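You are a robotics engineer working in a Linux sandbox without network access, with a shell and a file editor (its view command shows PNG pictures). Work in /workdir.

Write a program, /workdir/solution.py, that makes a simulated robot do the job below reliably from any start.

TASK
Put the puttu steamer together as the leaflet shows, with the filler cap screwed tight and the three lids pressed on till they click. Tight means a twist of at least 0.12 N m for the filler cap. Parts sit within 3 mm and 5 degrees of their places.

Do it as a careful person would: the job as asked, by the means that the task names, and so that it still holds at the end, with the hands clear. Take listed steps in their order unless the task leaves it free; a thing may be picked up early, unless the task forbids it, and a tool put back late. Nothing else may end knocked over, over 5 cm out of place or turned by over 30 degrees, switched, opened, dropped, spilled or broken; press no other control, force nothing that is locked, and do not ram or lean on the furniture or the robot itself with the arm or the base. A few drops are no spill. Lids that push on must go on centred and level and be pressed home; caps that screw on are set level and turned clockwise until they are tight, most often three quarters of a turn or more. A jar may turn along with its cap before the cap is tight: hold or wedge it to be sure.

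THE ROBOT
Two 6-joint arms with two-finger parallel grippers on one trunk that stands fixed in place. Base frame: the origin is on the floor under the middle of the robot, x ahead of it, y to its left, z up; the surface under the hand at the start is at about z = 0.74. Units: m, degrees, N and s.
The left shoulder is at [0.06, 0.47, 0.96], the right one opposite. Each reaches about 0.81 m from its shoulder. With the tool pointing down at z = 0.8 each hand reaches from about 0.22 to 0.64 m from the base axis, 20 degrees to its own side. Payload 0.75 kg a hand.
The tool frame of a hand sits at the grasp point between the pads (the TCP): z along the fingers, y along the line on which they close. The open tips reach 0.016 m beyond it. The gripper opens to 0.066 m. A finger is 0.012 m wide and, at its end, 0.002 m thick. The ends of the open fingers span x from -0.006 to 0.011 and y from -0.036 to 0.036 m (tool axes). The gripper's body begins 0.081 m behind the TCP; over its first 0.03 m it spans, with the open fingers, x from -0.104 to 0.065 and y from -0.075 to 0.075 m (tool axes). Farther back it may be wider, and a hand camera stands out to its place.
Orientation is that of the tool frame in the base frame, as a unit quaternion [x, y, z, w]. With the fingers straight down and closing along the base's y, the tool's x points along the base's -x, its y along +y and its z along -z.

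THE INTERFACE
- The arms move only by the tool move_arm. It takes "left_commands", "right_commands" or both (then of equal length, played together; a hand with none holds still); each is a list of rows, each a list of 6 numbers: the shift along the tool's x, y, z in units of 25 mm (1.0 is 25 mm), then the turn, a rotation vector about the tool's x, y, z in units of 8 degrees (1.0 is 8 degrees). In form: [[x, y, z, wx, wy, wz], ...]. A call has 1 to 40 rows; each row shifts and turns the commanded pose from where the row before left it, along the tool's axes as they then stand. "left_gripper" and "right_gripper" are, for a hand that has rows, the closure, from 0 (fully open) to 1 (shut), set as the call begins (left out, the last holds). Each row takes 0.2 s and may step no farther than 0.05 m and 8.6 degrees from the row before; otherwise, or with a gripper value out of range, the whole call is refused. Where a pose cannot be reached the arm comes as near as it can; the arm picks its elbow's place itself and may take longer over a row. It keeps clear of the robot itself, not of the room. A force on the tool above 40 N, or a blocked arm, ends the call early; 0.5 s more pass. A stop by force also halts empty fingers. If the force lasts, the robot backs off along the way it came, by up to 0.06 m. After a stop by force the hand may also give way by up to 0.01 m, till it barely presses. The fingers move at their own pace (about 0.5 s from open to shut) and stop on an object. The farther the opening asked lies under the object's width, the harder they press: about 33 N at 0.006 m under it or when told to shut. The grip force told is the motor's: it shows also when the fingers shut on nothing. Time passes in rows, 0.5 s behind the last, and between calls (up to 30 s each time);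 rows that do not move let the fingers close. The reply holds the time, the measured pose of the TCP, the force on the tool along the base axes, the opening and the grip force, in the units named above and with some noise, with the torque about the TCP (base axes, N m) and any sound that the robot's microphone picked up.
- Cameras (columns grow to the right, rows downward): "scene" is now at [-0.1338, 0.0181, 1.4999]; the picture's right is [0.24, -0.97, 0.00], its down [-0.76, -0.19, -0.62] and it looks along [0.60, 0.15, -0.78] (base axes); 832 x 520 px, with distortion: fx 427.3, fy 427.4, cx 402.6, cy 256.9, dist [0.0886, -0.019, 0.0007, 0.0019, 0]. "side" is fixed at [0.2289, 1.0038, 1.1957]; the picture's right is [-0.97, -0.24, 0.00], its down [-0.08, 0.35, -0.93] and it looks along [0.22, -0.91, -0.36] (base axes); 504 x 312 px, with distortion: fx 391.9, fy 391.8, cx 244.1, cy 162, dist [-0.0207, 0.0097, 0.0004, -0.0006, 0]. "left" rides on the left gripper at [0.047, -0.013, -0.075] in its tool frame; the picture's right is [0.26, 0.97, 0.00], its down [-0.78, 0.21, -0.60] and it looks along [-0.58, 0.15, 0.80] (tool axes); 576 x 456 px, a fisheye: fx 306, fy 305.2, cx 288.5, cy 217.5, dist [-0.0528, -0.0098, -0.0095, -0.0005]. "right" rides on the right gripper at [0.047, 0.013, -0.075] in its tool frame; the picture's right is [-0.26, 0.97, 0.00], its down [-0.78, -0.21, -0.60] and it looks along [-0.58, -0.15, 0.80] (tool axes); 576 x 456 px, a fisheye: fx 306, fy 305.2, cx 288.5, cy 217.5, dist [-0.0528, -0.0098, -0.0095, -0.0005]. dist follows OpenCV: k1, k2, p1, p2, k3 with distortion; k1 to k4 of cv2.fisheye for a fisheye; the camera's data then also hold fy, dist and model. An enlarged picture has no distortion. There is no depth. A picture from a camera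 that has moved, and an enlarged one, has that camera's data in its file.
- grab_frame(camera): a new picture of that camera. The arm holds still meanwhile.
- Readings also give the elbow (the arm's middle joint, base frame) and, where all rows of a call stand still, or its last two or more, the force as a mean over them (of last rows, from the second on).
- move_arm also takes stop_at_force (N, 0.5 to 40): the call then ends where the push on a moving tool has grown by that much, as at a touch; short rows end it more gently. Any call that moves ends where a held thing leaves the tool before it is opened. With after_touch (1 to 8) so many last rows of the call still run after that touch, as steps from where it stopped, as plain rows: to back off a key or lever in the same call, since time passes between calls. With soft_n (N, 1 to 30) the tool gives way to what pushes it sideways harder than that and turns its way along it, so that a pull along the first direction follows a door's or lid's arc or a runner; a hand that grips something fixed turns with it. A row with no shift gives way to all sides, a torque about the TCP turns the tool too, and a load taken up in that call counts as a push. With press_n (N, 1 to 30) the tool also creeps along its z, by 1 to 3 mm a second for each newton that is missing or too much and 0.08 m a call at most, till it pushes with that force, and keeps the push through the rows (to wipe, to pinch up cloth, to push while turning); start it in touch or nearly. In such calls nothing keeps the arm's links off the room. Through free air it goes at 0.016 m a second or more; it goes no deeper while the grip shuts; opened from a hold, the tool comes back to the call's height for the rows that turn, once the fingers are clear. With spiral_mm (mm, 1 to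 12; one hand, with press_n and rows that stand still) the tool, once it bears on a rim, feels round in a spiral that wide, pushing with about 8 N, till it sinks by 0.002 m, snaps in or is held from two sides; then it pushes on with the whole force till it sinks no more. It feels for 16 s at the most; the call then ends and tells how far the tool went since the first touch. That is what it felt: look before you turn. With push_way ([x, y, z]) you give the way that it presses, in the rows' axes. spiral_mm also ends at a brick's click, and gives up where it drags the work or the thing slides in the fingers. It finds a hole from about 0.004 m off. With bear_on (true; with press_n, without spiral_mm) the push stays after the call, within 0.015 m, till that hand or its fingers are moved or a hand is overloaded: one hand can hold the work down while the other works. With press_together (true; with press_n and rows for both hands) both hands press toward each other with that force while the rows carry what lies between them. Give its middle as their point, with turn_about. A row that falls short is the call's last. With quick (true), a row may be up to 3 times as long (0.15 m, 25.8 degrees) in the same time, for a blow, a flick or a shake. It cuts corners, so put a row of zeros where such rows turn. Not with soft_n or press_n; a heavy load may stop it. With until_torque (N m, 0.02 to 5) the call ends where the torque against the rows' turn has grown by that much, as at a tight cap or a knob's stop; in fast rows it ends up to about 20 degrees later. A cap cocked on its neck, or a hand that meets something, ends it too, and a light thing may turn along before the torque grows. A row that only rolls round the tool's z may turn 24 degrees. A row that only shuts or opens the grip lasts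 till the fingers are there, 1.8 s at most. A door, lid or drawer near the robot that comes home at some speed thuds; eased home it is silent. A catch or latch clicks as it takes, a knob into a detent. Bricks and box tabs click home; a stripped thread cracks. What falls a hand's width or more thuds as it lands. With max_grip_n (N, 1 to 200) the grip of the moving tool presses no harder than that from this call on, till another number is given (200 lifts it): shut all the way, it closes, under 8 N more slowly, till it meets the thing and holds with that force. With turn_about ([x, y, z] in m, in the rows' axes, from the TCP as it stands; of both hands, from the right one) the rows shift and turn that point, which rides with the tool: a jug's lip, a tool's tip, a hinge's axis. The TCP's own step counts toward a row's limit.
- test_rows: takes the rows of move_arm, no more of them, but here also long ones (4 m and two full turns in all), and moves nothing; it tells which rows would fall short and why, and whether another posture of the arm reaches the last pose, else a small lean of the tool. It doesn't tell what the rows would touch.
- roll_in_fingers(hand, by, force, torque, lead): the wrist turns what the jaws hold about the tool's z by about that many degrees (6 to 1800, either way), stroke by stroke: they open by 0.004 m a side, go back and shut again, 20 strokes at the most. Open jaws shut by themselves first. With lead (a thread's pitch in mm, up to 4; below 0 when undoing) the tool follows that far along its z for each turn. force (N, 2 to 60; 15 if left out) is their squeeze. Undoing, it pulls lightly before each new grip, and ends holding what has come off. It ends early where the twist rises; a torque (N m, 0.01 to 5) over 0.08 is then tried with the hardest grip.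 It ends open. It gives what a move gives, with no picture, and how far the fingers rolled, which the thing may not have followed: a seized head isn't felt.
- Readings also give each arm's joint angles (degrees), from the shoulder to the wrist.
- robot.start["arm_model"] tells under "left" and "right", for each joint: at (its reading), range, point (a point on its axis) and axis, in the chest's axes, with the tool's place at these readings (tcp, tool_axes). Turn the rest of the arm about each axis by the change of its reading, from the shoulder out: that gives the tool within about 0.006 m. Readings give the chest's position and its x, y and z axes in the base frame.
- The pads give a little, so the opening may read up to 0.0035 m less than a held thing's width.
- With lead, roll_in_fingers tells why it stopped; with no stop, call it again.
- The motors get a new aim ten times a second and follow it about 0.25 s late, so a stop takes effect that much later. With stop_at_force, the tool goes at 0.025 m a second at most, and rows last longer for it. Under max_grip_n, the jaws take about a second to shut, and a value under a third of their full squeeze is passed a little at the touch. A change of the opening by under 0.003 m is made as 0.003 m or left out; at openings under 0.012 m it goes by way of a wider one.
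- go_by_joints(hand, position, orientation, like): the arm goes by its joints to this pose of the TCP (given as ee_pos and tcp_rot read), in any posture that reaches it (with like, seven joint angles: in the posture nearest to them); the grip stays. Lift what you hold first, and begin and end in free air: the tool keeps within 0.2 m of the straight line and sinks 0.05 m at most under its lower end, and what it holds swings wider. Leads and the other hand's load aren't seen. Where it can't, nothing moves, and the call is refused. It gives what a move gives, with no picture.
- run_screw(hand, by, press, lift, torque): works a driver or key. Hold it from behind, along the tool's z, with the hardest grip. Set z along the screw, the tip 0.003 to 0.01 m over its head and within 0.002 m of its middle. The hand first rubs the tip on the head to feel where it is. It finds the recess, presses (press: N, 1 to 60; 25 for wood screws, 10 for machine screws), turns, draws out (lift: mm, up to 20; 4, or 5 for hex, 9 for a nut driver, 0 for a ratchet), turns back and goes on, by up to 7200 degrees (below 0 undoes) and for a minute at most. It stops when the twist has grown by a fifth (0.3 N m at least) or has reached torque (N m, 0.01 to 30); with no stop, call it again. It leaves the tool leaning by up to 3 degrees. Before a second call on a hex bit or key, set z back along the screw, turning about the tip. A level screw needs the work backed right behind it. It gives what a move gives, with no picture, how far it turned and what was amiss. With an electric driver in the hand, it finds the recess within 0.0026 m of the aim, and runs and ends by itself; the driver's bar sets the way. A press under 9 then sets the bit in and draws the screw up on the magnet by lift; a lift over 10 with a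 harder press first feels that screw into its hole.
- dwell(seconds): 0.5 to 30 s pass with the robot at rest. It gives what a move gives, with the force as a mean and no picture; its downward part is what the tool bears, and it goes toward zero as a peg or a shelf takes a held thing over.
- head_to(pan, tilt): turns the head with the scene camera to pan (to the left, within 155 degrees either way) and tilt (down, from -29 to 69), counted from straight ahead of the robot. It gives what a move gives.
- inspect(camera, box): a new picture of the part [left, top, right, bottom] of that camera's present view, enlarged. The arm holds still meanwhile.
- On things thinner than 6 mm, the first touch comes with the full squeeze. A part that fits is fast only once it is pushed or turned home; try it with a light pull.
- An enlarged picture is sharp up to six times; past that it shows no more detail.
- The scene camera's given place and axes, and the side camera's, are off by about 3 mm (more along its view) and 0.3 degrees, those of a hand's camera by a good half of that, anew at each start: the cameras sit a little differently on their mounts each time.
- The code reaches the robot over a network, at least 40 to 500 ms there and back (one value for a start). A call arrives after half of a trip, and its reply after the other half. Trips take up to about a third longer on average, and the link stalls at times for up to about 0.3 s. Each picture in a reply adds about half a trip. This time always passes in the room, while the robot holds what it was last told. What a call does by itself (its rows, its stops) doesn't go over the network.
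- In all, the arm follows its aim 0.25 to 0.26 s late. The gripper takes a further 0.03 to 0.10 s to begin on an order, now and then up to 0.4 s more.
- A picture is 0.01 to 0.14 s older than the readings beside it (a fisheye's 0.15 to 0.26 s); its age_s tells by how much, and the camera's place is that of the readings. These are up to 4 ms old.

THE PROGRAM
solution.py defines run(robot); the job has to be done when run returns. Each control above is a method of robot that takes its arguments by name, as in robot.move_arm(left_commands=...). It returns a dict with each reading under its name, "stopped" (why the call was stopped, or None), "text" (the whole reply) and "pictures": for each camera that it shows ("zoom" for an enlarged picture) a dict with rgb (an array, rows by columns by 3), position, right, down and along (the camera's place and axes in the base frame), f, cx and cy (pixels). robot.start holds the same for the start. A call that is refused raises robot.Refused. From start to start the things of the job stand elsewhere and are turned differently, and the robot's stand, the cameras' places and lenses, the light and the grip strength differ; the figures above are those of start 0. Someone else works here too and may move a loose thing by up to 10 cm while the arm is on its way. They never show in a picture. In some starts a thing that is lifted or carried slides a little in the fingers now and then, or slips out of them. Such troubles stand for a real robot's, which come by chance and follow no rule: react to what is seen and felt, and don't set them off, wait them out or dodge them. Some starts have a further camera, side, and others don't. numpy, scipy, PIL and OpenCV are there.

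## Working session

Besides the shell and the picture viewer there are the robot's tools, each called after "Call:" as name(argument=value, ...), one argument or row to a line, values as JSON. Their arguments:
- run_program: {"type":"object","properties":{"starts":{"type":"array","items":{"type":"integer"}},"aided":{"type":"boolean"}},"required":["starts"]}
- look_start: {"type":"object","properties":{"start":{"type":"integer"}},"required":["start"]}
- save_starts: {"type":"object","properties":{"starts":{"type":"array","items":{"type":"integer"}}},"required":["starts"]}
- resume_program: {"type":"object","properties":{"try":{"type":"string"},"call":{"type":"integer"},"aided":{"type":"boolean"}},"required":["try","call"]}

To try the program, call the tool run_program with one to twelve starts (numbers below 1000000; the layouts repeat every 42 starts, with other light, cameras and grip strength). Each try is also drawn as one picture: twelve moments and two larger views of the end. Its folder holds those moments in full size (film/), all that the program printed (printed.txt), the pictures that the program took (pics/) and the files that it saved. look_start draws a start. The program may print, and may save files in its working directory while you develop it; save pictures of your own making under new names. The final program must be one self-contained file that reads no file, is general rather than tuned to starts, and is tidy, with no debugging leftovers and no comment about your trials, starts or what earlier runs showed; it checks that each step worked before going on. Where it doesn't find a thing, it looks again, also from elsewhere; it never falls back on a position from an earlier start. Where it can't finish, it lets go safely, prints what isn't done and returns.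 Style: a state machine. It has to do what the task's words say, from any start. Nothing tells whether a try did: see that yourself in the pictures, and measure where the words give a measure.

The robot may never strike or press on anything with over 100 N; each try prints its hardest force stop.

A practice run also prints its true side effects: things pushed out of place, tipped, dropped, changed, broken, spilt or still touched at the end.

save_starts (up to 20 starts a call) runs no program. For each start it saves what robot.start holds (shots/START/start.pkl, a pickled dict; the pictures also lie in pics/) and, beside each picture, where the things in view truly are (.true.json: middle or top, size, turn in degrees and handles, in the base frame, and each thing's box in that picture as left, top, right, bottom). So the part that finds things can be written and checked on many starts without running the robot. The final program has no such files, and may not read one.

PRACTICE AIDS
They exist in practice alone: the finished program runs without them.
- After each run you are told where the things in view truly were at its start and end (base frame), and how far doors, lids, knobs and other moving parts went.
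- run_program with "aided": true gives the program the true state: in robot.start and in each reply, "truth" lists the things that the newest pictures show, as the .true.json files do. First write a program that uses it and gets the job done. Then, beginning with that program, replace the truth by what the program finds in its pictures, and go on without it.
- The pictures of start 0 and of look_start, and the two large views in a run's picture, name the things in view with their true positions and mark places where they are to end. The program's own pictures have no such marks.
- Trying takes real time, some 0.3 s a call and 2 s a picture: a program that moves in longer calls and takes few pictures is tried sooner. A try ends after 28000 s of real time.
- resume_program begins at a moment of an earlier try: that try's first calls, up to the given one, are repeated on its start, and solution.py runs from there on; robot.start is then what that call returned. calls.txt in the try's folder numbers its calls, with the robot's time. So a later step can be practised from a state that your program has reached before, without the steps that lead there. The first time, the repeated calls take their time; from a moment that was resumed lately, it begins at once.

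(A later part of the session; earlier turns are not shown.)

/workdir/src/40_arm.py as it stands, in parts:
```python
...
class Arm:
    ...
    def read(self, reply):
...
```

```bash
cd /workdir; cat dev/tail.py; grep -h settle runs/031_start74/log.txt | head -8; cat dev/ed.py; cat dev/mock.py | head -60
```

```text
import pickle, time, os
np.set_printoptions(precision=2, suppress=True, linewidth=200)
class Proxy:
    def __init__(s, robot, n=0): s.r, s.n, s.start, s.Refused, s.t = robot, n, robot.start, robot.Refused, 0
    def __getattr__(s, name):
        if name.startswith('__'): raise AttributeError(name)
        def f(**k):
            s.n += 1; r = getattr(s.r, name)(**k); s.t = r.get('t', s.t); s.last = r
            if r.get('truth'): s.truth = r['truth']
            for line in r['text'].splitlines():
                if any(w in line.lower() for w in ('sound', 'hear', 'click', 'thud', 'crack')): note('HEARD', line)
            if r.get('stopped'): note('STOPPED', r['stopped'])
            return r
        return f
class P(pickle.Pickler):
    def persistent_id(s, o): return 'robot' if isinstance(o, Proxy) else ('c', o.__name__) if isinstance(o, type) and globals().get(o.__name__) is o and o.__module__ == Job.__module__ else None
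class U(pickle.Unpickler):
    def persistent_load(s, i): return ROBOT if i == 'robot' else globals()[i[1]]
def overlay(view, fit):
    im = view.rgb[..., ::-1].copy(); im[view.free == 0] = im[view.free == 0] * 0.7 + np.array([40, 0, 0])
    for trace, hit in fit.hits:
        if trace.view is view:
            for (u, v), h in zip(np.round(trace.uv).astype(int), hit): im[v, u] = (0, 255, 0) if h else (0, 0, 255)
    return im
def note(tag, *a):
    log = open('log.txt', 'a'); head = f'{ROBOT.n:4d} {ROBOT.t:6.1f}'
    if tag == 'state':
        job, st = a; a = (st.__name__, job.todo[:1], job.arm and job.arm.name, f'cpu {time.process_time():.0f} wall {time.time() - T0:.0f}')
        os.makedirs('st', exist_ok=True); ov = job.scene.overview
        if ov is not None: ov.rgb = ov.image = ov.smooth = ov.free = None
        with open(f'st/{ROBOT.n}.pkl', 'wb') as f: P(f).dump((job, st.__name__))
    if tag == 'look':
        fit, focus, good, lvl = a; os.makedirs('ov', exist_ok=True); out = []
        for k, v in enumerate(fit.views):
            cv2.imwrite(f'ov/{ROBOT.n:04d}_{k}{'abcd'[lvl]}.jpg', overlay(v, fit), [cv2.IMWRITE_JPEG_QUALITY, 93])
            out.append('%.2f/%d' % fit.match(None, v) + ''.join(' %s %.2f/%d' % ((p.kind,) + fit.match(p, v)) for p in focus))
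        a = (good, lvl, ' | '.join(out), 'u %.1f' % norm(fit.u), 'low:' + ','.join('%s %.2f/%d' % ((p.kind,) + fit.match(p)) for p in fit.parts if fit.match(p)[0] < .6 and fit.match(p)[1] > 25))
    if tag == 'grasp': a = a[:2] + (a[2] * np.repeat([1000, 57.3], 3),)
    if tag == 'confirm': a = (a[0], a[1] * 1000, '%.2f/%d' % a[2])
    print(head, tag, *[round(x, 4) if isinstance(x, float) else x for x in a], file=log)
def run(robot):
    global ROBOT, T0
    T0 = time.time(); ROBOT = Proxy(robot)
    LEAFLET[:] = [s for s in LEAFLET if s[0] not in SKIP and s not in SKIP]
    if RESUME:
        ROBOT.n = RESUME[1]; job, name = U(open(f'/workdir/runs/{RESUME[0]}/st/{RESUME[1]}.pkl', 'rb')).load()
        job.troubles.clear()
        job.run(getattr(job, RESUME[2] if len(RESUME) > 2 else name.lstrip("_")))
    else:
        job = Job(ROBOT)
        job.run()
    note('state', job, job.review)
    print('todo', job.todo[:1], len(job.todo), 'wall', round(time.time() - T0))
  41   72.7 settle [0.85 0.62 4.8 ] [ 0.1  -0.61  0.25] [ 0.24 -1.63  0.63] [ 0.01 -0.48  0.67]
  42   74.2 settle [ 1.46 -0.04  3.39] [ 0.09  0.   -0.31] [ 0.27  0.   -0.69] [ 0.13  0.   -0.1 ]
  54  100.0 settle [-0.92  2.75 -2.26] [0.11 0.   0.39] [0.25 0.   0.77] [ 0.13 -0.01  0.3 ]
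  64  124.6 settle [-0.24  1.67 -1.06] [0.12 0.   0.26] [0.26 0.   0.64] [ 0.17 -0.    0.21]
  84  160.2 settle [-0.83  0.76 -2.13] [0.   0.   0.33] [0.   0.   0.71] [-0.01 -0.    0.02]
 213  432.2 settle [ 2.73  0.78 -0.74] [ 0.3   0.   -0.12] [ 0.44  0.   -0.32] [ 0.15 -0.01  0.02]
 214  433.8 settle [ 1.49  0.58 -1.09] [ 0.17  0.   -0.04] [ 0.31  0.   -0.31] [ 0.   -0.02  0.02]
 221  450.1 settle [5.24 0.7  3.46] [ 0.32  0.   -0.64] [ 0.46  0.   -1.02] [ 0.1  -0.02  0.18]
def sub(f,a,b,n=1):
    import glob
    f=glob.glob(f'/workdir/src/{f}*')[0]
    s=open(f).read(); assert s.count(a)>=1,(f,a); open(f,'w').write(s.replace(a,b,n))
# the real state machine on ideal arms, with injected troubles: finds exceptions and endless loops
exec(open('/workdir/dev/dry.py').read().split("if __name__")[0])
import random
def mock(s,p_fail=0.0,seed=0,verbose=False):
    rnd=random.Random(seed); t0=time.time(); states=[]
    job=Job(Fake(pickle.load(open(f'/workdir/shots/{s}/start.pkl','rb')))); sc=job.scene; sc.board.put(None,pose(UP*.752),spread(0,0))
    home={}
    def first(*a,**k):
        for kind,c in truth(s):
            p=[p for p in sc.missing if p.kind==kind][0]; sc.stand(p,c); sc.missing.remove(p); sc.parts.append(p)
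        lid=sc.all('lid')[0].pos
        for k,p in enumerate([p for p in sc.missing if p.kind=='lid']):
            sc.stand(p,(lid[0]-.01,lid[1]-.11*(k+1)-.06*(s==18))); sc.missing.remove(p); sc.parts.append(p)
        for p in sc.parts: home[p]=p.pos
        sc.find=again
    def again(*a,**k):
        for p in list(sc.missing): sc.stand(p,home[p]); sc.missing.remove(p); sc.parts.append(p)
    def review(*a,**k):
        for p in sc.doubted:
            if p in sc.parts and p.parent is sc.board and p.kind!='pot': sc.lose(p)
        sc.doubted=set(); again()
    sc.find=first; sc.aim_head=lambda:None; sc.tiles=lambda:[]; sc.review=review
    sc.look=lambda *a,**k: rnd.random()>p_fail
    for arm in sc.arms:
        def take_over(arm=arm): arm.sure=True
        def send(aims,arm=arm,**o):
            assert np.isfinite(np.array(aims,float)).all()
            job.rows=getattr(job,'rows',0)+len(aims)+2.5
            arm.aim=np.array(aims[-1]); q=arm.aim-arm.hang(arm.aim)
            st=states[-1]
            if st in('screw','tighten','press','start_thread'): q=np.r_[arm.q[:5],q[5]]
            arm.q=q; arm.torque=np.array([0,0,.3*(job.strokes>2)])
            if st=='press' and rnd.random()<.5: arm.heard='snap'
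            arm.gap=GRIPS[job.part.kind].width*MM if arm.closure==1 and (arm.gap>0 ) else OPEN*(1-arm.closure)
            if arm.load and st in('carry','grasp') and rnd.random()<p_fail/2: arm.gap=0; raise Trouble('slipped')
            if rnd.random()<p_fail/8: raise Trouble('stopped')
            return {'stopped':None}
        arm.send=send; arm.take_over=take_over; arm.settle=lambda *a,**k:None
    def nt(tag,*a):
        if tag=='state':
            states.append(a[1].__name__)
            if len(states)>900: raise SystemExit('LOOP '+' '.join(states[-30:]))
            if a[1].__name__=='enter' :
                job.arm.q=job.arm.solve(job.tool_over_seat(job.seat.stroke-.004))
    globals()['note']=nt
    import io,contextlib
    out=io.StringIO()
    with contextlib.redirect_stdout(out): job.run()
    L=out.getvalue().splitlines()
    print(s,len(states),'states',{k:v for k,v in Counter(states).items() if k in('set_down','make_room','review','recover','tamp','search')},len(L)-1,'troubles:',L[-1][:30],'cpu %.0fs sim %.0fs'%(time.time()-t0,job.rows*.2), 'load' if job.arm and job.arm.load else '',flush=True)
    if verbose or 'Not' in L[-1] or p_fail==0 and len(L)>1: print('   '+'\n   '.join(L[-9:-1]))
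if __name__=='__main__':
    for s in sys.argv[2:]: mock(int(s),float(sys.argv[1]),int(s))
```

```bash
cd /workdir; python3 - <<'E'
import glob,re,collections
runs=collections.Counter(); stuck=collections.Counter()
for f in glob.glob('runs/031_*/log.txt'):
    L=open(f).read().splitlines(); cur=[]
    for l in L+['']:
        if ' settle ' in l:
            v=[[float(x) for x in g.split()] for g in re.findall(r'\[([^\]]*)\]',l)]
            cur.append(v)
        elif cur:
            runs[len(cur)]+=1
            # longest streak of boosts
            import numpy as np
            b=np.ones(3); mx=1
            for m,step,lead,got in map(np.array,cur):
                jump=abs(step)>np.array([.14*.5,.68*.05,.38*.5])
                b=np.where(jump&(got*step<.4*step**2),b+.25,1); mx=max(mx,b.max())
            stuck[mx]+=1
            if mx>1.75: print(f,[ (c[0],c[1],c[3]) for c in cur])
            cur=[]
print(sorted(runs.items()),sorted(stuck.items()))
E
```

```text
runs/031_start78/log.txt [([-4.15, -0.45, 0.44], [-0.02, 0.0, 0.73], [0.0, -0.04, 0.05]), ([-2.99, -0.03, -0.5], [0.04, 0.0, 0.53], [0.02, 0.02, -0.05]), ([-2.24, 0.15, -1.27], [0.06, 0.0, 0.41], [-0.03, 0.03, -0.23]), ([-2.07, 0.53, -2.74], [0.12, 0.0, 0.4], [0.0, -0.01, -0.06]), ([-2.0, 1.04, -3.52], [0.21, 0.0, 0.4], [0.02, 0.01, -0.22]), ([-2.39, 1.48, -4.83], [0.29, 0.73, 0.26], [0.18, 1.04, -0.1])]
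runs/031_start88/log.txt [([-1.49, 1.66, -0.39], [-0.06, 0.0, 0.36], [-0.02, -0.01, -0.04]), ([-1.19, 1.23, -0.85], [-0.06, 0.0, 0.29], [-0.01, 0.0, -0.03]), ([-1.11, 1.3, -1.0], [-0.04, 0.0, 0.29], [-0.01, 0.02, -0.03]), ([-0.21, 1.38, -0.99], [0.06, 0.0, 0.22], [0.01, -0.01, -0.24]), ([-0.6, 2.25, -2.05], [0.07, 0.0, 0.4], [0.01, 0.01, -0.06]), ([-0.3, 2.0, -2.37], [0.09, 0.0, 0.34], [0.14, -0.02, -0.41]), ([-1.39, 2.83, -4.21], [0.02, 0.36, 0.35], [-0.03, 0.51, -0.22]), ([-0.23, 1.86, -1.08], [0.09, 0.0, 0.29], [0.18, 0.04, -0.55])]
runs/031_start88/log.txt [([-1.44, 2.61, -5.27], [-0.03, 0.0, 0.66], [0.04, -0.05, 0.04]), ([-1.48, 1.28, -4.58], [-0.07, 0.0, 0.44], [0.01, -0.0, -0.03]), ([-1.88, 0.77, -4.51], [-0.12, 0.0, 0.39], [-0.03, -0.03, -0.08]), ([-2.23, 0.23, -4.82], [-0.16, 0.42, -0.03], [-0.07, 0.69, -1.18]), ([-2.52, 2.39, -3.58], [-0.12, 0.0, 0.64], [-0.05, 0.03, -0.71]), ([-3.06, 3.53, -6.63], [-0.12, 0.0, 0.95], [-0.02, -0.02, -0.23]), ([-3.88, 3.0, -7.58], [-0.2, 0.0, 0.97], [-0.06, 0.0, 0.35]), ([-2.44, 0.95, -4.46], [-0.16, 0.0, 0.46], [-0.1, -0.02, -0.34])]
runs/031_start74/log.txt [([5.24, 0.7, 3.46], [0.32, 0.0, -0.64], [0.1, -0.02, 0.18]), ([4.27, 0.67, 3.86], [0.27, 0.0, -0.53], [0.09, -0.05, 0.05]), ([2.96, 1.08, 3.2], [0.24, 0.0, -0.32], [0.17, -0.03, 0.31]), ([2.09, 0.9, 4.07], [0.18, 0.0, -0.24], [0.13, -0.07, 0.72]), ([3.29, -0.6, 7.48], [0.11, -0.5, -0.36], [0.03, -0.81, 0.43]), ([2.89, 0.67, 1.28], [0.2, 0.0, -0.32], [0.06, -0.05, 0.08]), ([3.15, 1.06, 0.98], [0.25, 0.0, -0.31], [0.15, 0.03, 0.2]), ([1.8, 0.56, 1.94], [0.13, 0.0, -0.2], [0.07, -0.06, -0.14])]
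runs/031_start74/log.txt [([2.43, 1.99, -0.18], [0.35, 0.0, 0.05], [-0.01, -0.05, 0.05]), ([1.68, 0.7, -0.36], [0.2, 0.0, -0.05], [-0.05, 0.0, -0.03]), ([1.35, 1.64, -0.98], [0.22, 0.0, 0.11], [-0.2, 0.03, 0.04]), ([1.93, 1.99, -0.78], [0.3, 0.0, 0.1], [-0.08, -0.05, 0.07]), ([2.13, 1.08, -0.74], [0.27, 0.0, -0.04], [-0.01, -0.0, -0.0]), ([1.82, 1.38, -1.05], [0.25, 0.0, 0.03], [-0.05, -0.0, -0.01]), ([1.74, 0.89, -1.06], [0.22, 0.0, -0.02], [-0.17, -0.02, 0.01]), ([2.61, 1.29, -1.25], [0.33, 0.0, -0.04], [0.1, 0.02, -0.05])]
runs/031_start74/log.txt [([3.49, 0.85, 3.0], [0.31, 0.0, -0.33], [0.13, -0.01, -0.03]), ([2.75, 0.27, 2.76], [0.22, 0.0, -0.31], [0.02, -0.04, -0.09]), ([1.42, 2.03, 1.26], [0.23, 0.0, 0.05], [0.08, 0.01, 0.23]), ([1.02, 1.33, 2.6], [0.16, 0.0, -0.01], [-0.01, -0.01, 0.0]), ([1.09, 1.35, 2.51], [0.17, 0.0, -0.01], [0.03, -0.01, 0.01]), ([0.89, 1.09, 2.51], [0.13, 0.0, -0.02], [0.08, -0.04, 0.01])]
runs/031_start74/log.txt [([1.72, 3.21, -1.56], [0.35, 0.0, 0.29], [0.0, -0.02, 0.02]), ([1.08, 1.69, -1.35], [0.2, 0.0, 0.15], [0.01, -0.01, -0.0]), ([1.15, 1.82, -1.41], [0.21, 0.0, 0.16], [-0.02, -0.0, 0.01]), ([1.11, 1.85, -1.47], [0.21, 0.0, 0.17], [-0.0, -0.04, 0.04])]
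runs/031_start74/log.txt [([1.28, 3.04, -2.98], [0.29, 0.0, 0.29], [0.03, -0.01, 0.21]), ([1.36, 1.64, -2.12], [0.22, 0.0, 0.11], [0.01, -0.05, 0.2]), ([1.78, 1.27, -1.73], [0.24, 0.0, 0.03], [0.01, -0.01, 0.01]), ([2.04, 1.17, -1.68], [0.26, 0.0, -0.01], [0.03, -0.03, -0.21]), ([1.54, 0.98, -2.59], [0.2, 0.0, 0.02], [-0.03, 0.02, -0.09]), ([1.88, 0.53, -2.5], [0.21, 0.0, -0.06], [-0.02, -0.01, -0.33]), ([1.14, 2.62, -4.17], [0.26, 0.0, 0.26], [0.01, -0.0, 0.01]), ([0.62, 2.4, -4.28], [0.19, 0.0, 0.28], [0.02, -0.03, 0.31])]
runs/031_start74/log.txt [([3.29, -0.2, -0.29], [0.32, 0.0, -0.3], [-0.01, -0.02, -0.02]), ([3.28, 0.28, -0.56], [0.35, 0.0, -0.24], [0.2, -0.02, -0.0]), ([2.13, -0.82, -0.64], [0.17, 0.0, -0.27], [-0.04, 0.02, -0.3]), ([1.66, 1.91, -1.83], [0.27, 0.0, 0.11], [0.03, -0.04, 0.29]), ([1.69, 0.8, -1.02], [0.21, 0.0, -0.04], [-0.05, 0.02, -0.02]), ([1.66, 1.92, -1.11], [0.27, 0.0, 0.1], [-0.03, 0.0, 0.2]), ([1.8, 1.48, -0.41], [0.26, 0.0, 0.03], [0.15, -0.0, 0.16])]
runs/031_start74/log.txt [([4.9, 0.76, 1.02], [0.54, 0.0, -0.33], [0.21, -0.01, -0.04]), ([3.08, 1.1, 0.79], [0.37, 0.0, -0.13], [0.0, -0.01, -0.0]), ([3.06, 1.28, 0.66], [0.38, 0.0, -0.1], [-0.01, -0.01, 0.01]), ([3.08, 1.23, 0.61], [0.38, 0.0, -0.11], [0.02, -0.01, -0.01]), ([2.96, 1.2, 0.51], [0.36, 0.0, -0.1], [0.04, -0.03, 0.06]), ([2.72, 1.34, 0.57], [0.35, 0.0, -0.07], [0.12, -0.05, 0.02]), ([1.79, 0.89, 0.19], [0.23, 0.0, -0.04], [-0.06, -0.01, 0.0]), ([2.23, 1.27, 0.09], [0.29, 0.0, -0.03], [0.07, 0.0, 0.01])]
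runs/031_start74/log.txt [([1.65, 2.4, -1.47], [0.32, 0.0, 0.11], [-0.04, 0.01, 0.07]), ([2.29, 1.57, -0.28], [0.31, 0.0, -0.11], [0.12, -0.04, 0.01]), ([1.51, 0.93, -0.77], [0.19, 0.0, -0.07], [-0.08, -0.02, 0.05]), ([1.7, 2.3, -1.4], [0.32, 0.0, 0.09], [0.08, 0.02, 0.42]), ([1.8, 1.24, 1.15], [0.24, 0.0, -0.13], [0.04, -0.02, 0.0]), ([1.88, 0.81, 1.29], [0.22, 0.0, -0.19], [-0.15, -0.01, -0.26]), ([1.94, 1.76, -0.48], [0.29, 0.0, -0.03], [-0.11, -0.03, 0.02]), ([2.17, 1.99, -0.79], [0.33, 0.0, -0.03], [0.06, -0.03, 0.03])]
runs/031_start74/log.txt [([2.73, 3.05, 3.63], [0.39, -0.36, 0.02], [0.01, -0.58, 0.79]), ([2.74, 2.72, 1.95], [0.37, 0.0, -0.06], [0.03, -0.02, 0.22]), ([2.76, 2.94, 2.96], [0.39, -0.29, 0.01], [0.22, -0.7, 0.79]), ([1.19, 1.4, -0.06], [0.17, 0.0, 0.04], [-0.01, -0.02, 0.9]), ([1.59, 1.21, 5.01], [0.19, -0.39, -0.13], [-0.02, -0.68, 0.72]), ([1.26, 1.48, 1.58], [0.19, 0.0, -0.02], [0.04, -0.05, 0.21]), ([1.38, 1.52, 2.33], [0.2, 0.0, -0.06], [0.03, -0.01, 0.05]), ([1.22, 1.45, 2.51], [0.18, -0.25, 0.01], [0.19, -0.6, 0.62])]
runs/031_start74/log.txt [([2.13, 1.69, 0.19], [0.3, 0.0, -0.09], [-0.01, -0.01, -0.12]), ([2.19, 1.94, -0.58], [0.33, 0.0, -0.04], [0.09, 0.01, -0.46]), ([1.17, 1.87, -3.3], [0.24, 0.26, 0.14], [0.05, 0.81, -0.22]), ([0.29, 1.91, 2.79], [0.17, -0.45, 0.18], [-0.01, -0.22, -0.0]), ([-0.21, 2.07, 0.54], [0.15, -0.3, 0.32], [-0.07, -0.09, 0.31]), ([0.77, 2.47, 1.6], [0.26, -0.33, 0.21], [0.19, -0.24, 0.22]), ([0.02, 1.96, 0.62], [0.16, -0.27, 0.26], [-0.02, -0.27, 0.67]), ([1.81, 0.56, 2.54], [0.19, 0.0, -0.26], [0.06, -0.01, -0.18])]
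runs/031_start74/log.txt [([1.92, 1.43, -0.56], [0.2, 0.0, 0.1], [0.05, -0.03, 0.12]), ([1.44, 1.32, -0.44], [0.16, 0.0, 0.11], [0.02, -0.19, 0.45]), ([1.51, 1.23, -0.4], [0.16, 0.0, 0.09], [-0.0, -0.18, 0.35]), ([1.54, 0.8, -0.53], [0.15, 0.0, 0.03], [-0.01, -0.21, 0.46]), ([1.35, 0.33, -0.68], [0.12, 0.0, -0.02], [0.18, 0.01, 0.01])]
runs/031_start74/log.txt [([1.63, 0.66, -1.23], [0.17, 0.0, -0.0], [-0.01, -0.03, 0.05]), ([1.77, 0.58, -1.3], [0.18, 0.0, -0.02], [0.01, 0.01, -0.05]), ([1.58, 0.77, -1.51], [0.17, 0.0, 0.02], [0.03, -0.01, 0.1]), ([1.27, 0.96, -1.38], [0.15, 0.0, 0.06], [-0.02, -0.11, 0.36]), ([1.45, 0.57, -1.0], [0.15, 0.0, -0.01], [0.07, -0.03, 0.12])]
runs/031_start75/log.txt [([2.19, 0.66, 0.62], [0.23, 0.0, -0.07], [0.02, 0.01, -0.05]), ([1.14, 1.34, -0.13], [0.16, 0.0, 0.1], [0.0, -0.02, 0.14]), ([1.11, 1.55, -0.05], [0.17, 0.0, 0.13], [-0.01, -0.02, 0.01]), ([1.18, 1.51, -0.11], [0.17, 0.0, 0.12], [-0.01, -0.0, 0.12]), ([1.7, 0.9, 0.61], [0.2, 0.0, -0.01], [0.02, -0.04, 0.02]), ([1.86, 1.0, 0.35], [0.21, 0.0, -0.0], [0.03, 0.01, -0.02])]
runs/031_start75/log.txt [([4.09, 0.27, 0.21], [0.33, 0.0, -0.23], [-0.01, -0.28, 0.71]), ([3.95, 0.02, 0.31], [0.31, 0.0, -0.26], [-0.04, -0.15, 0.49]), ([3.44, 0.53, 0.41], [0.29, 0.0, -0.16], [-0.01, -0.33, 0.84]), ([3.52, 0.51, 0.38], [0.29, 0.0, -0.16], [-0.05, -0.25, 0.65]), ([3.63, 0.15, 0.57], [0.29, 0.0, -0.22], [-0.01, -0.28, 0.71]), ([3.21, 0.04, 0.43], [0.25, 0.0, -0.21], [-0.04, -0.1, 0.42]), ([2.77, 0.74, 0.53], [0.24, 0.0, -0.09], [-0.03, -0.1, 0.3]), ([2.34, 0.72, 0.61], [0.21, 0.0, -0.06], [-0.05, -0.19, 0.5])]
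runs/031_start75/log.txt [([4.51, 1.15, -0.23], [0.44, 0.0, -0.12], [0.0, -0.03, 0.03]), ([4.12, 2.03, -0.95], [0.44, 0.0, 0.03], [0.03, -0.01, 0.1]), ([3.89, 2.23, -0.95], [0.42, 0.0, 0.07], [0.11, -0.03, 0.25]), ([3.4, 0.78, 0.09], [0.33, 0.0, -0.11], [0.01, -0.01, -0.0]), ([2.88, 1.76, -0.63], [0.32, 0.0, 0.07], [0.02, -0.03, 0.27]), ([3.07, 0.79, 0.32], [0.3, 0.0, -0.09], [0.04, 0.0, -0.01]), ([1.56, 1.85, -0.72], [0.2, 0.0, 0.16], [0.02, -0.01, 0.12]), ([1.77, 1.36, -0.16], [0.2, 0.0, 0.07], [0.03, -0.01, 0.2])]
runs/031_start75/log.txt [([3.83, -0.2, 0.68], [0.33, 0.0, -0.29], [-0.01, -0.01, 0.02]), ([3.32, 0.96, 0.19], [0.33, 0.0, -0.09], [-0.04, -0.03, 0.31]), ([3.38, 1.26, 0.87], [0.35, 0.0, -0.07], [-0.01, -0.04, 0.1]), ([3.19, 1.8, 0.65], [0.36, 0.0, 0.02], [-0.0, -0.04, 0.15]), ([3.03, 2.0, 0.7], [0.35, 0.0, 0.05], [0.01, -0.12, 0.33]), ([3.06, 1.72, 0.9], [0.34, 0.0, 0.01], [-0.06, -0.09, 0.29]), ([3.06, 1.99, 0.93], [0.35, 0.0, 0.04], [-0.02, -0.01, 0.0]), ([3.01, 2.2, 0.78], [0.36, 0.0, 0.08], [-0.03, -0.03, 0.08])]
runs/031_start80/log.txt [([0.0, 0.91, -2.2], [0.05, 0.0, 0.17], [0.05, -0.03, -0.1]), ([-0.48, 0.86, -2.95], [0.01, 0.35, -0.02], [-0.02, 0.44, -0.61]), ([-0.97, 1.95, -1.69], [0.02, 0.0, 0.4], [0.01, 0.0, -0.1]), ([-0.82, 1.85, -2.19], [0.03, 0.0, 0.38], [0.0, -0.02, -0.02]), ([-0.83, 1.76, -2.51], [0.03, 0.0, 0.37], [0.02, 0.01, 0.01]), ([-0.97, 2.05, -2.21], [0.03, 0.0, 0.42], [-0.01, -0.04, -0.11]), ([-0.79, 1.86, -3.27], [0.04, 0.0, 0.4], [0.01, 0.01, 0.35])]
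runs/031_start80/log.txt [([-1.81, -0.49, -0.13], [-0.19, 0.0, 0.06], [-0.0, -0.01, -0.02]), ([-1.88, -0.36, -0.31], [-0.19, 0.0, 0.09], [0.01, -0.03, 0.02]), ([-1.99, -0.35, -0.56], [-0.2, 0.0, 0.1], [-0.05, 0.01, -0.05]), ([-1.76, -0.12, -0.67], [-0.17, 0.0, 0.12], [-0.01, -0.0, -0.01]), ([-1.8, 0.08, -0.81], [-0.16, 0.0, 0.14], [-0.06, -0.01, -0.01]), ([-1.4, 0.42, -0.99], [-0.11, 0.0, 0.16], [0.02, -0.01, -0.0]), ([-1.39, 0.42, -1.06], [-0.11, 0.0, 0.16], [-0.02, 0.01, -0.03]), ([-1.19, 0.76, -1.16], [-0.07, 0.0, 0.19], [0.01, -0.01, -0.02])]
runs/031_start80/log.txt [([-3.98, -0.2, -1.87], [-0.31, 0.0, 0.31], [-0.08, -0.01, 0.21]), ([-3.0, -1.29, -0.25], [-0.27, 0.0, 0.03], [-0.07, -0.04, -0.1]), ([-2.29, -0.66, -1.18], [-0.2, 0.0, 0.1], [0.01, -0.07, -0.53]), ([-1.9, 0.86, -4.32], [-0.12, 0.0, 0.42], [0.0, -0.0, -0.27]), ([-2.0, 0.82, -5.3], [-0.13, 0.38, 0.09], [-0.1, 0.52, -0.13])]
runs/031_start104/log.txt [([-2.16, 1.91, -2.61], [-0.08, 0.0, 0.54], [0.02, -0.01, -0.01]), ([-1.82, 1.84, -2.73], [-0.06, 0.0, 0.51], [-0.03, 0.01, -0.3]), ([-1.97, 2.95, -4.43], [-0.02, 0.0, 0.74], [0.01, 0.0, 0.1]), ([-1.24, 2.01, -3.54], [-0.01, 0.0, 0.51], [-0.01, -0.01, -0.0]), ([-1.15, 2.09, -3.63], [0.0, 0.0, 0.52], [0.01, -0.01, 0.08]), ([-0.85, 1.59, -3.16], [0.01, 0.0, 0.41], [0.02, 0.01, -0.57]), ([-1.86, 2.8, -6.15], [-0.02, 0.0, 0.77], [0.0, -0.0, -0.7]), ([-2.35, 4.06, -9.89], [-0.0, 0.5, 0.69], [-0.02, 0.57, -0.32])]
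runs/031_start104/log.txt [([-0.49, -1.48, 0.08], [-0.08, 0.0, -0.19], [-0.0, -0.01, 0.09]), ([-1.22, -1.28, -0.3], [-0.13, 0.0, -0.1], [0.02, -0.03, -0.03]), ([-0.98, -0.6, -1.3], [-0.09, 0.0, 0.03], [-0.01, -0.04, 0.02]), ([-0.98, -0.14, -2.12], [-0.08, 0.0, 0.13], [0.02, -0.0, -0.05]), ([-1.01, 0.09, -2.55], [-0.07, 0.0, 0.18], [0.05, -0.01, 0.05]), ([-1.57, -0.53, -2.09], [-0.13, 0.0, 0.11], [0.0, 0.01, -0.06]), ([-1.76, -0.4, -2.36], [-0.14, 0.0, 0.15], [-0.01, -0.03, 0.17]), ([-1.84, -0.46, -2.23], [-0.15, 0.0, 0.14], [-0.05, -0.01, 0.08])]
runs/031_start81/log.txt [([3.6, -0.73, -1.3], [0.18, 0.66, -0.75], [0.0, 0.17, -0.03]), ([2.52, 0.61, -0.33], [0.21, 0.3, -0.37], [0.01, 0.0, 0.04]), ([1.58, 0.91, -0.54], [0.17, 0.0, -0.12], [0.01, -0.04, 0.46]), ([1.76, 0.23, 1.8], [0.13, 0.0, -0.31], [0.09, -0.04, 0.2]), ([1.16, -1.22, 2.64], [-0.01, 0.0, -0.42], [-0.07, -0.03, 0.53]), ([1.32, -0.8, 5.11], [0.03, 0.0, -0.47], [-0.01, -0.15, 0.78]), ([1.37, -1.25, 7.96], [-0.0, -0.42, -0.52], [-0.02, -0.81, -0.09])]
runs/031_start81/log.txt [([2.17, 1.94, -0.94], [0.27, 0.0, 0.09], [0.06, -0.03, -0.17]), ([1.75, 2.36, -2.09], [0.27, 0.0, 0.21], [0.07, -0.0, -0.04]), ([1.73, 0.55, -1.7], [0.16, 0.0, -0.03], [-0.01, 0.01, -0.4]), ([0.39, 2.23, -3.83], [0.16, 0.0, 0.35], [0.0, -0.03, 0.08]), ([1.4, 1.4, -3.37], [0.19, 0.4, -0.15], [0.17, 0.24, -0.01])]
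runs/031_start81/log.txt [([3.1, 2.05, -0.12], [0.31, 0.0, 0.03], [-0.01, -0.01, 0.01]), ([3.59, 2.6, -0.44], [0.37, 0.0, 0.07], [0.1, -0.01, 0.31]), ([3.14, 2.54, 0.12], [0.33, 0.0, 0.08], [0.23, -0.04, -0.01]), ([0.82, 1.0, -0.14], [0.1, 0.0, 0.07], [-0.01, -0.06, -0.0]), ([1.05, 0.6, -0.29], [0.1, 0.0, 0.01], [-0.0, 0.02, -0.06]), ([0.99, 0.77, -0.46], [0.1, 0.0, 0.04], [-0.02, -0.01, 0.18]), ([1.11, 1.01, -0.12], [0.12, 0.0, 0.05], [-0.01, -0.02, -0.1]), ([1.18, 0.7, -0.32], [0.11, 0.0, 0.01], [0.0, 0.01, -0.06])]
runs/031_start81/log.txt [([2.9, 1.5, -1.18], [0.29, 0.0, -0.02], [-0.0, -0.01, -0.03]), ([2.81, 1.38, -1.42], [0.28, 0.0, -0.02], [0.01, -0.01, -0.0]), ([2.71, 1.37, -1.51], [0.27, 0.0, -0.01], [-0.0, -0.0, 0.03]), ([2.62, 1.5, -1.5], [0.27, 0.0, 0.02], [-0.01, -0.08, 0.3]), ([2.7, 1.39, -0.94], [0.27, 0.0, -0.02], [0.07, -0.03, -0.04]), ([1.59, 1.19, -1.58], [0.18, 0.0, 0.07], [-0.05, -0.04, 0.15]), ([1.85, 0.58, -1.17], [0.17, 0.0, -0.05], [-0.03, -0.0, -0.1]), ([1.04, 0.33, -1.86], [0.09, 0.0, 0.01], [-0.06, -0.02, 0.09])]
[(1, 130), (2, 42), (3, 26), (4, 7), (5, 13), (6, 7), (7, 5), (8, 23)] [(1, 94), (np.float64(1.25), 87), (np.float64(1.5), 32), (np.float64(1.75), 12), (np.float64(2.0), 12), (np.float64(2.25), 2), (np.float64(2.5), 2), (np.float64(2.75), 2), (np.float64(3.0), 10)]
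```

```bash
cd /workdir; python3 - <<'E'
import glob,re,collections
import numpy as np
out=collections.Counter()
for f in sorted(glob.glob('runs/031_*/log.txt')):
    L=open(f).read().splitlines(); cur=[]; st=None
    for l in L+['']:
        if ' settle ' in l:
            v=[[float(x) for x in g.split()] for g in re.findall(r'\[([^\]]*)\]',l)]
            cur.append(v); n=l.split()[0]
        elif cur:
            b=np.ones(3); mx=1
            for m,step,lead,got in map(np.array,cur):
                jump=abs(step)>np.array([.14*.5,.68*.05,.38*.5])
                b=np.where(jump&(got*step<.4*step**2),b+.25,1); mx=max(mx,b.max())
            if mx>1.75: print(f[9:17],n,st,len(cur),mx,'|',l[12:100])
            cur=[]
        if ' state ' in l: st=' '.join(l.split()[3:6])
E
```

```text
start104 500 grasp [('lid', 1)] 8 3.0 | grasp lid 0.0139 [ 1.99 -3.82  5.74 -0.25  0.21 -0.49]
start104 549 grasp [('lid', 2)] 8 2.0 | grasp lid 0.0143 [ 0.99  0.52  1.97 -0.47 -0.36 -0.04]
start74/ 228 align [('tube', 0)] 8 2.75 | state enter [('tube', 0)] left cpu 72 wall 1117
start74/ 260 grasp [('tube', 1)] 8 3.0 | grasp tube 0.0492 [-2.94 -1.45  1.32 -0.67 -0.25  2.95]
start74/ 272 align [('tube', 1)] 6 2.0 | state enter [('tube', 1)] left cpu 81 wall 1299
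start74/ 301 grasp [('tube', 2)] 4 2.0 | grasp tube 0.0495 [-1.04 -1.39  1.58  0.09 -0.07  0.58]
start74/ 341 grasp [('sleeve', 0)] 8 3.0 | grasp sleeve 0.0591 [-1.61 -0.96  3.6  -0.37  0.24  2.05]
start74/ 399 grasp [('sleeve', 1)] 7 2.0 | grasp sleeve 0.0591 [-1.15 -0.51 -0.19 -1.02 -0.09  0.82]
start74/ 442 grasp [('sleeve', 2)] 8 3.0 | grasp sleeve 0.0582 [-1.93 -1.46 -0.71 -1.16 -0.1   0.86]
start74/ 456 align [('sleeve', 2)] 8 3.0 | state hook [('sleeve', 2)] left cpu 153 wall 2058
start74/ 509 align [('sieve', 1)] 8 2.0 | state enter [('sieve', 1)] left cpu 165 wall 2265
start74/ 535 align [('sieve', 2)] 8 2.25 | state enter [('sieve', 2)] left cpu 172 wall 2356
start74/ 590 grasp [('lid', 1)] 5 2.0 | grasp lid 0.0144 [-0.28  0.81  0.47 -0.43 -0.35 -0.02]
start74/ 637 grasp [('lid', 2)] 5 2.0 | grasp lid 0.0144 [-0.07 -0.78  1.35 -1.02 -0.34 -0.06]
start75/ 405 grasp [('sleeve', 1)] 6 2.5 | grasp sleeve 0.0586 [-0.4  -1.33  0.51 -0.75 -0.3   0.51]
start75/ 540 grasp [('lid', 0)] 8 3.0 | grasp lid 0.0144 [-2.88 -0.9  -0.09 -3.04 -0.6   2.71]
start75/ 593 grasp [('lid', 1)] 8 3.0 | grasp lid 0.0144 [-2.51 -1.78 -0.03 -1.97 -0.07  1.33]
start75/ 638 grasp [('lid', 2)] 8 3.0 | grasp lid 0.0144 [-2.67 -2.02 -0.36 -1.54 -1.    0.19]
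start78/ 404 grasp [('sieve', 0)] 6 2.5 | grasp sieve 0.0098 [ 1.75 -1.35 -0.18 -1.87  1.77 -0.88]
start80/ 395 grasp [('lid', 0)] 7 2.0 | grasp lid 0.0145 [ 0.18 -0.78  2.    0.42  0.41  0.08]
start80/ 430 grasp [('lid', 1)] 8 2.75 | grasp lid 0.0145 [ 1.53 -1.53  1.81 -0.24 -0.5  -0.46]
start80/ 459 grasp [('lid', 2)] 5 2.0 | grasp lid 0.0142 [ 0.58 -0.3   0.11  0.88  0.16  0.11]
start81/ 427 align [('sieve', 1)] 7 2.0 | state enter [('sieve', 1)] left cpu 142 wall 2206
start81/ 464 grasp [('lid', 0)] 5 2.0 | grasp lid 0.0143 [-0.32 -0.15  1.24  0.21  0.45 -0.1 ]
start81/ 495 grasp [('lid', 1)] 8 2.25 | grasp lid 0.0143 [-1.94 -1.64  0.76 -0.49  0.36 -0.11]
start81/ 543 grasp [('lid', 2)] 8 3.0 | grasp lid 0.0143 [-1.17 -1.08  1.51 -0.18 -0.88  1.12]
start88/ 424 grasp [('lid', 0)] 8 3.0 | grasp lid 0.0143 [ 1.48 -2.56  3.3   0.35  1.23  0.46]
start88/ 482 grasp [('lid', 2)] 8 2.0 | grasp lid 0.0139 [ 2.36 -2.2   7.48  1.71 -0.77 -0.24]
```

```bash
cd /workdir; awk '$1>=484 && $1<=503' runs/031_start104/log.txt | cut -c1-330; echo; awk '$1>=528 && $1<=542' runs/031_start75/log.txt | cut -c1-330
```

```text
 486 1082.4 followed 0.07 True [-39.68  42.06  37.63  19.4   86.98 131.08] [ 0.01  0.33  0.24  0.14 -0.45  0.16] [ 0.    1.17 -9.29 -0.26  7.81  2.2 ] [ 0.    0.31 -1.75 -0.03  1.39  0.39] [ 0.3  -0.37 -0.45  0.1  -0.22  0.45] [ 0.29 -0.33 -0.2  -0.07  0.06  0.15]
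 487 1083.6 state check [('lid', 1)] left cpu 147 wall 2348
 489 1083.6 look True 0 0.87/553 tube 0.00/0 | 0.94/1174 tube 0.92/32 u 1.4 low:sieve 0.57/50
 489 1083.6 pose lid 0.8844 294
 489 1083.6 look True 0 0.89/717 lid 0.91/167 tube 0.00/0 | 0.94/1297 lid 0.85/128 tube 0.95/32 u 1.6 low:
 489 1083.6 CHECK lid [-0.5  -0.24 -0.1 ] 0.6351
 489 1083.6 state choose [('lid', 1)] left cpu 151 wall 2356
 489 1083.6 plans [(0.4, 'left', array([ 0.37, -0.1 ,  0.75]), -20)]
 489 1083.6 state approach [('lid', 1)] left cpu 151 wall 2356
 490 1094.3 followed 0.28 True [ -60.21   69.39   33.17   -4.39   58.92 -155.13] [-0.03 -0.98  1.83 -0.   -0.65 -0.01] [ -20.52   27.63   -4.12  -24.    -28.5  -286.01] [-0.58  1.11  1.01 -0.66 -2.26 -8.06] [ 0.12 -1.7   1.96 -0.26 -1.04  0.04] [ 0.29 -0.24 -0.14 -0.07 -0.06  0.19]
 491 1094.3 look True 0 0.96/251 lid 0.94/134 u 2.7 low:
 491 1094.3 state grasp [('lid', 1)] left cpu 152 wall 2370
 492 1097.8 followed 0.045 True [ -60.31   72.21   34.73   -4.77   54.49 -154.39] [-0.1  -0.34  1.02  0.06 -0.33 -0.13] [-0.13  1.84  3.39 -0.39 -5.08  0.74] [ 0.    0.38  0.05 -0.05 -0.43  0.08] [ 0.18 -1.2   1.29 -0.2  -0.87  0.2 ] [ 0.28 -0.39  0.01 -0.07 -0.2   0.19]
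 493 1099.4 settle [-2.16  1.91 -2.61] [-0.08  0.    0.54] [-0.22  0.    0.92] [ 0.02 -0.01 -0.01]
 494 1101.1 settle [-1.82  1.84 -2.73] [-0.06  0.    0.51] [-0.12  0.    0.98] [-0.03  0.01 -0.3 ]
 495 1102.7 settle [-1.97  2.95 -4.43] [-0.02  0.    0.74] [-0.05  0.    1.31] [0.01 0.   0.1 ]
 496 1104.3 settle [-1.24  2.01 -3.54] [-0.01  0.    0.51] [-0.01  0.    1.18] [-0.01 -0.01 -0.  ]
 497 1106.0 settle [-1.15  2.09 -3.63] [0.   0.   0.52] [0.01 0.   1.28] [ 0.01 -0.01  0.08]
 498 1107.6 settle [-0.85  1.59 -3.16] [0.01 0.   0.41] [0.01 0.   1.26] [ 0.02  0.01 -0.57]
 499 1109.3 settle [-1.86  2.8  -6.15] [-0.02  0.    0.77] [-0.04  0.    1.72] [ 0.  -0.  -0.7]
 500 1110.9 settle [-2.35  4.06 -9.89] [-0.    0.5   0.69] [-0.    1.55  1.73] [-0.02  0.57 -0.32]
 501 1112.1 grasp lid 0.0139 [ 1.99 -3.82  5.74 -0.25  0.21 -0.49]
 502 1114.6 STOPPED stopped in row 8 (left hand): the held thing left the tool; the commanded pose is now the measured one
 502 1114.6 TROUBLE the left arm was stopped: stopped in row 8 (left hand): the held thing left the tool; the commanded pose is now the measured one
 502 1114.6 state recover [('lid', 1)] left cpu 152 wall 2393

 529 1188.0 look True 0 0.87/881 tube 1.00/31 | 0.94/1738 tube 0.97/251 u 1.4 low:
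 529 1188.0 pose sieve 0.9419 77
 529 1188.0 look True 0 0.88/939 sieve 0.98/55 tube 1.00/31 | 0.93/1760 sieve 0.68/22 tube 0.97/251 u 1.3 low:
 529 1188.0 CHECK sieve [-0.87  0.76 -0.45] 0.2625
 529 1188.0 state choose [('lid', 0)] left cpu 219 wall 2562
 529 1188.0 plans [(1.2, 'left', array([ 0.34, -0.14,  0.75]), -30)]
 529 1188.0 state approach [('lid', 0)] left cpu 219 wall 2562
 530 1197.3 followed 0.28 True [ -63.73   68.39   38.43   -8.89   45.79 -155.93] [ 0.52  0.74 -1.45 -0.11  0.95  0.06] [-21.22  40.92  -9.31  -3.46 -31.46   7.73] [-0.01  2.43 -1.22 -0.19 -1.19  0.29] [-0.06  0.64 -2.84 -0.09  0.73 -0.41] [-0.44  0.36 -0.9   0.23  0.15 -0.61]
 531 1197.3 look True 0 0.95/120 lid 0.95/120 u 1.6 low:
 531 1197.3 state grasp [('lid', 0)] left cpu 220 wall 2572
 532 1200.6 followed 0.045 True [ -63.86   71.61   39.41   -9.75   41.65 -154.77] [ 0.35  0.37 -0.91  0.05  0.6   0.09] [ 0.38  3.97 -0.47 -0.97 -3.19  1.21] [ 0.    0.43 -0.02 -0.1  -0.4   0.14] [-0.09  0.41 -2.45  0.04  0.52 -0.36] [-0.44  0.51 -1.05  0.2   0.3  -0.59]
 533 1202.2 settle [4.09 0.27 0.21] [ 0.33  0.   -0.23] [ 0.47  0.   -0.61] [-0.01 -0.28  0.71]
 534 1203.7 settle [3.95 0.02 0.31] [ 0.31  0.   -0.26] [ 0.48  0.   -0.73] [-0.04 -0.15  0.49]
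 535 1205.3 settle [3.44 0.53 0.41] [ 0.29  0.   -0.16] [ 0.5   0.   -0.32] [-0.01 -0.33  0.84]
 536 1206.9 settle [3.52 0.51 0.38] [ 0.29  0.   -0.16] [ 0.54  0.   -0.32] [-0.05 -0.25  0.65]
 537 1208.4 settle [3.63 0.15 0.57] [ 0.29  0.   -0.22] [ 0.57  0.   -0.6 ] [-0.01 -0.28  0.71]
 538 1210.0 settle [3.21 0.04 0.43] [ 0.25  0.   -0.21] [ 0.57  0.   -0.68] [-0.04 -0.1   0.42]
 539 1211.6 settle [2.77 0.74 0.53] [ 0.24  0.   -0.09] [ 0.59  0.   -0.32] [-0.03 -0.1   0.3 ]
 540 1213.2 settle [2.34 0.72 0.61] [ 0.21  0.   -0.06] [ 0.59  0.   -0.32] [-0.05 -0.19  0.5 ]
 541 1214.3 grasp lid 0.0144 [-2.88 -0.9  -0.09 -3.04 -0.6   2.71]
 542 1216.7 followed 0.05 True [ -64.39   66.45   44.96   -9.35   37.76 -157.8 ] [ 0.36  0.3  -0.77  0.36  0.41 -0.12] [ 0.   -3.06 -0.    0.96  2.99 -1.19] [ 0.   -0.35 -0.04  0.11  0.38 -0.14] [-0.08 -1.62 -2.31  0.67  0.94 -0.83] [-0.44  0.6  -1.05  0.21  0.44 -0.57]
 542 1216.7 state carry [('lid', 0)] left cpu 220 wall 2634
 542 1216.7 way 0.4552 [ -38.41   43.67   46.23  -13.41   61.89 -147.44] 0.0
```

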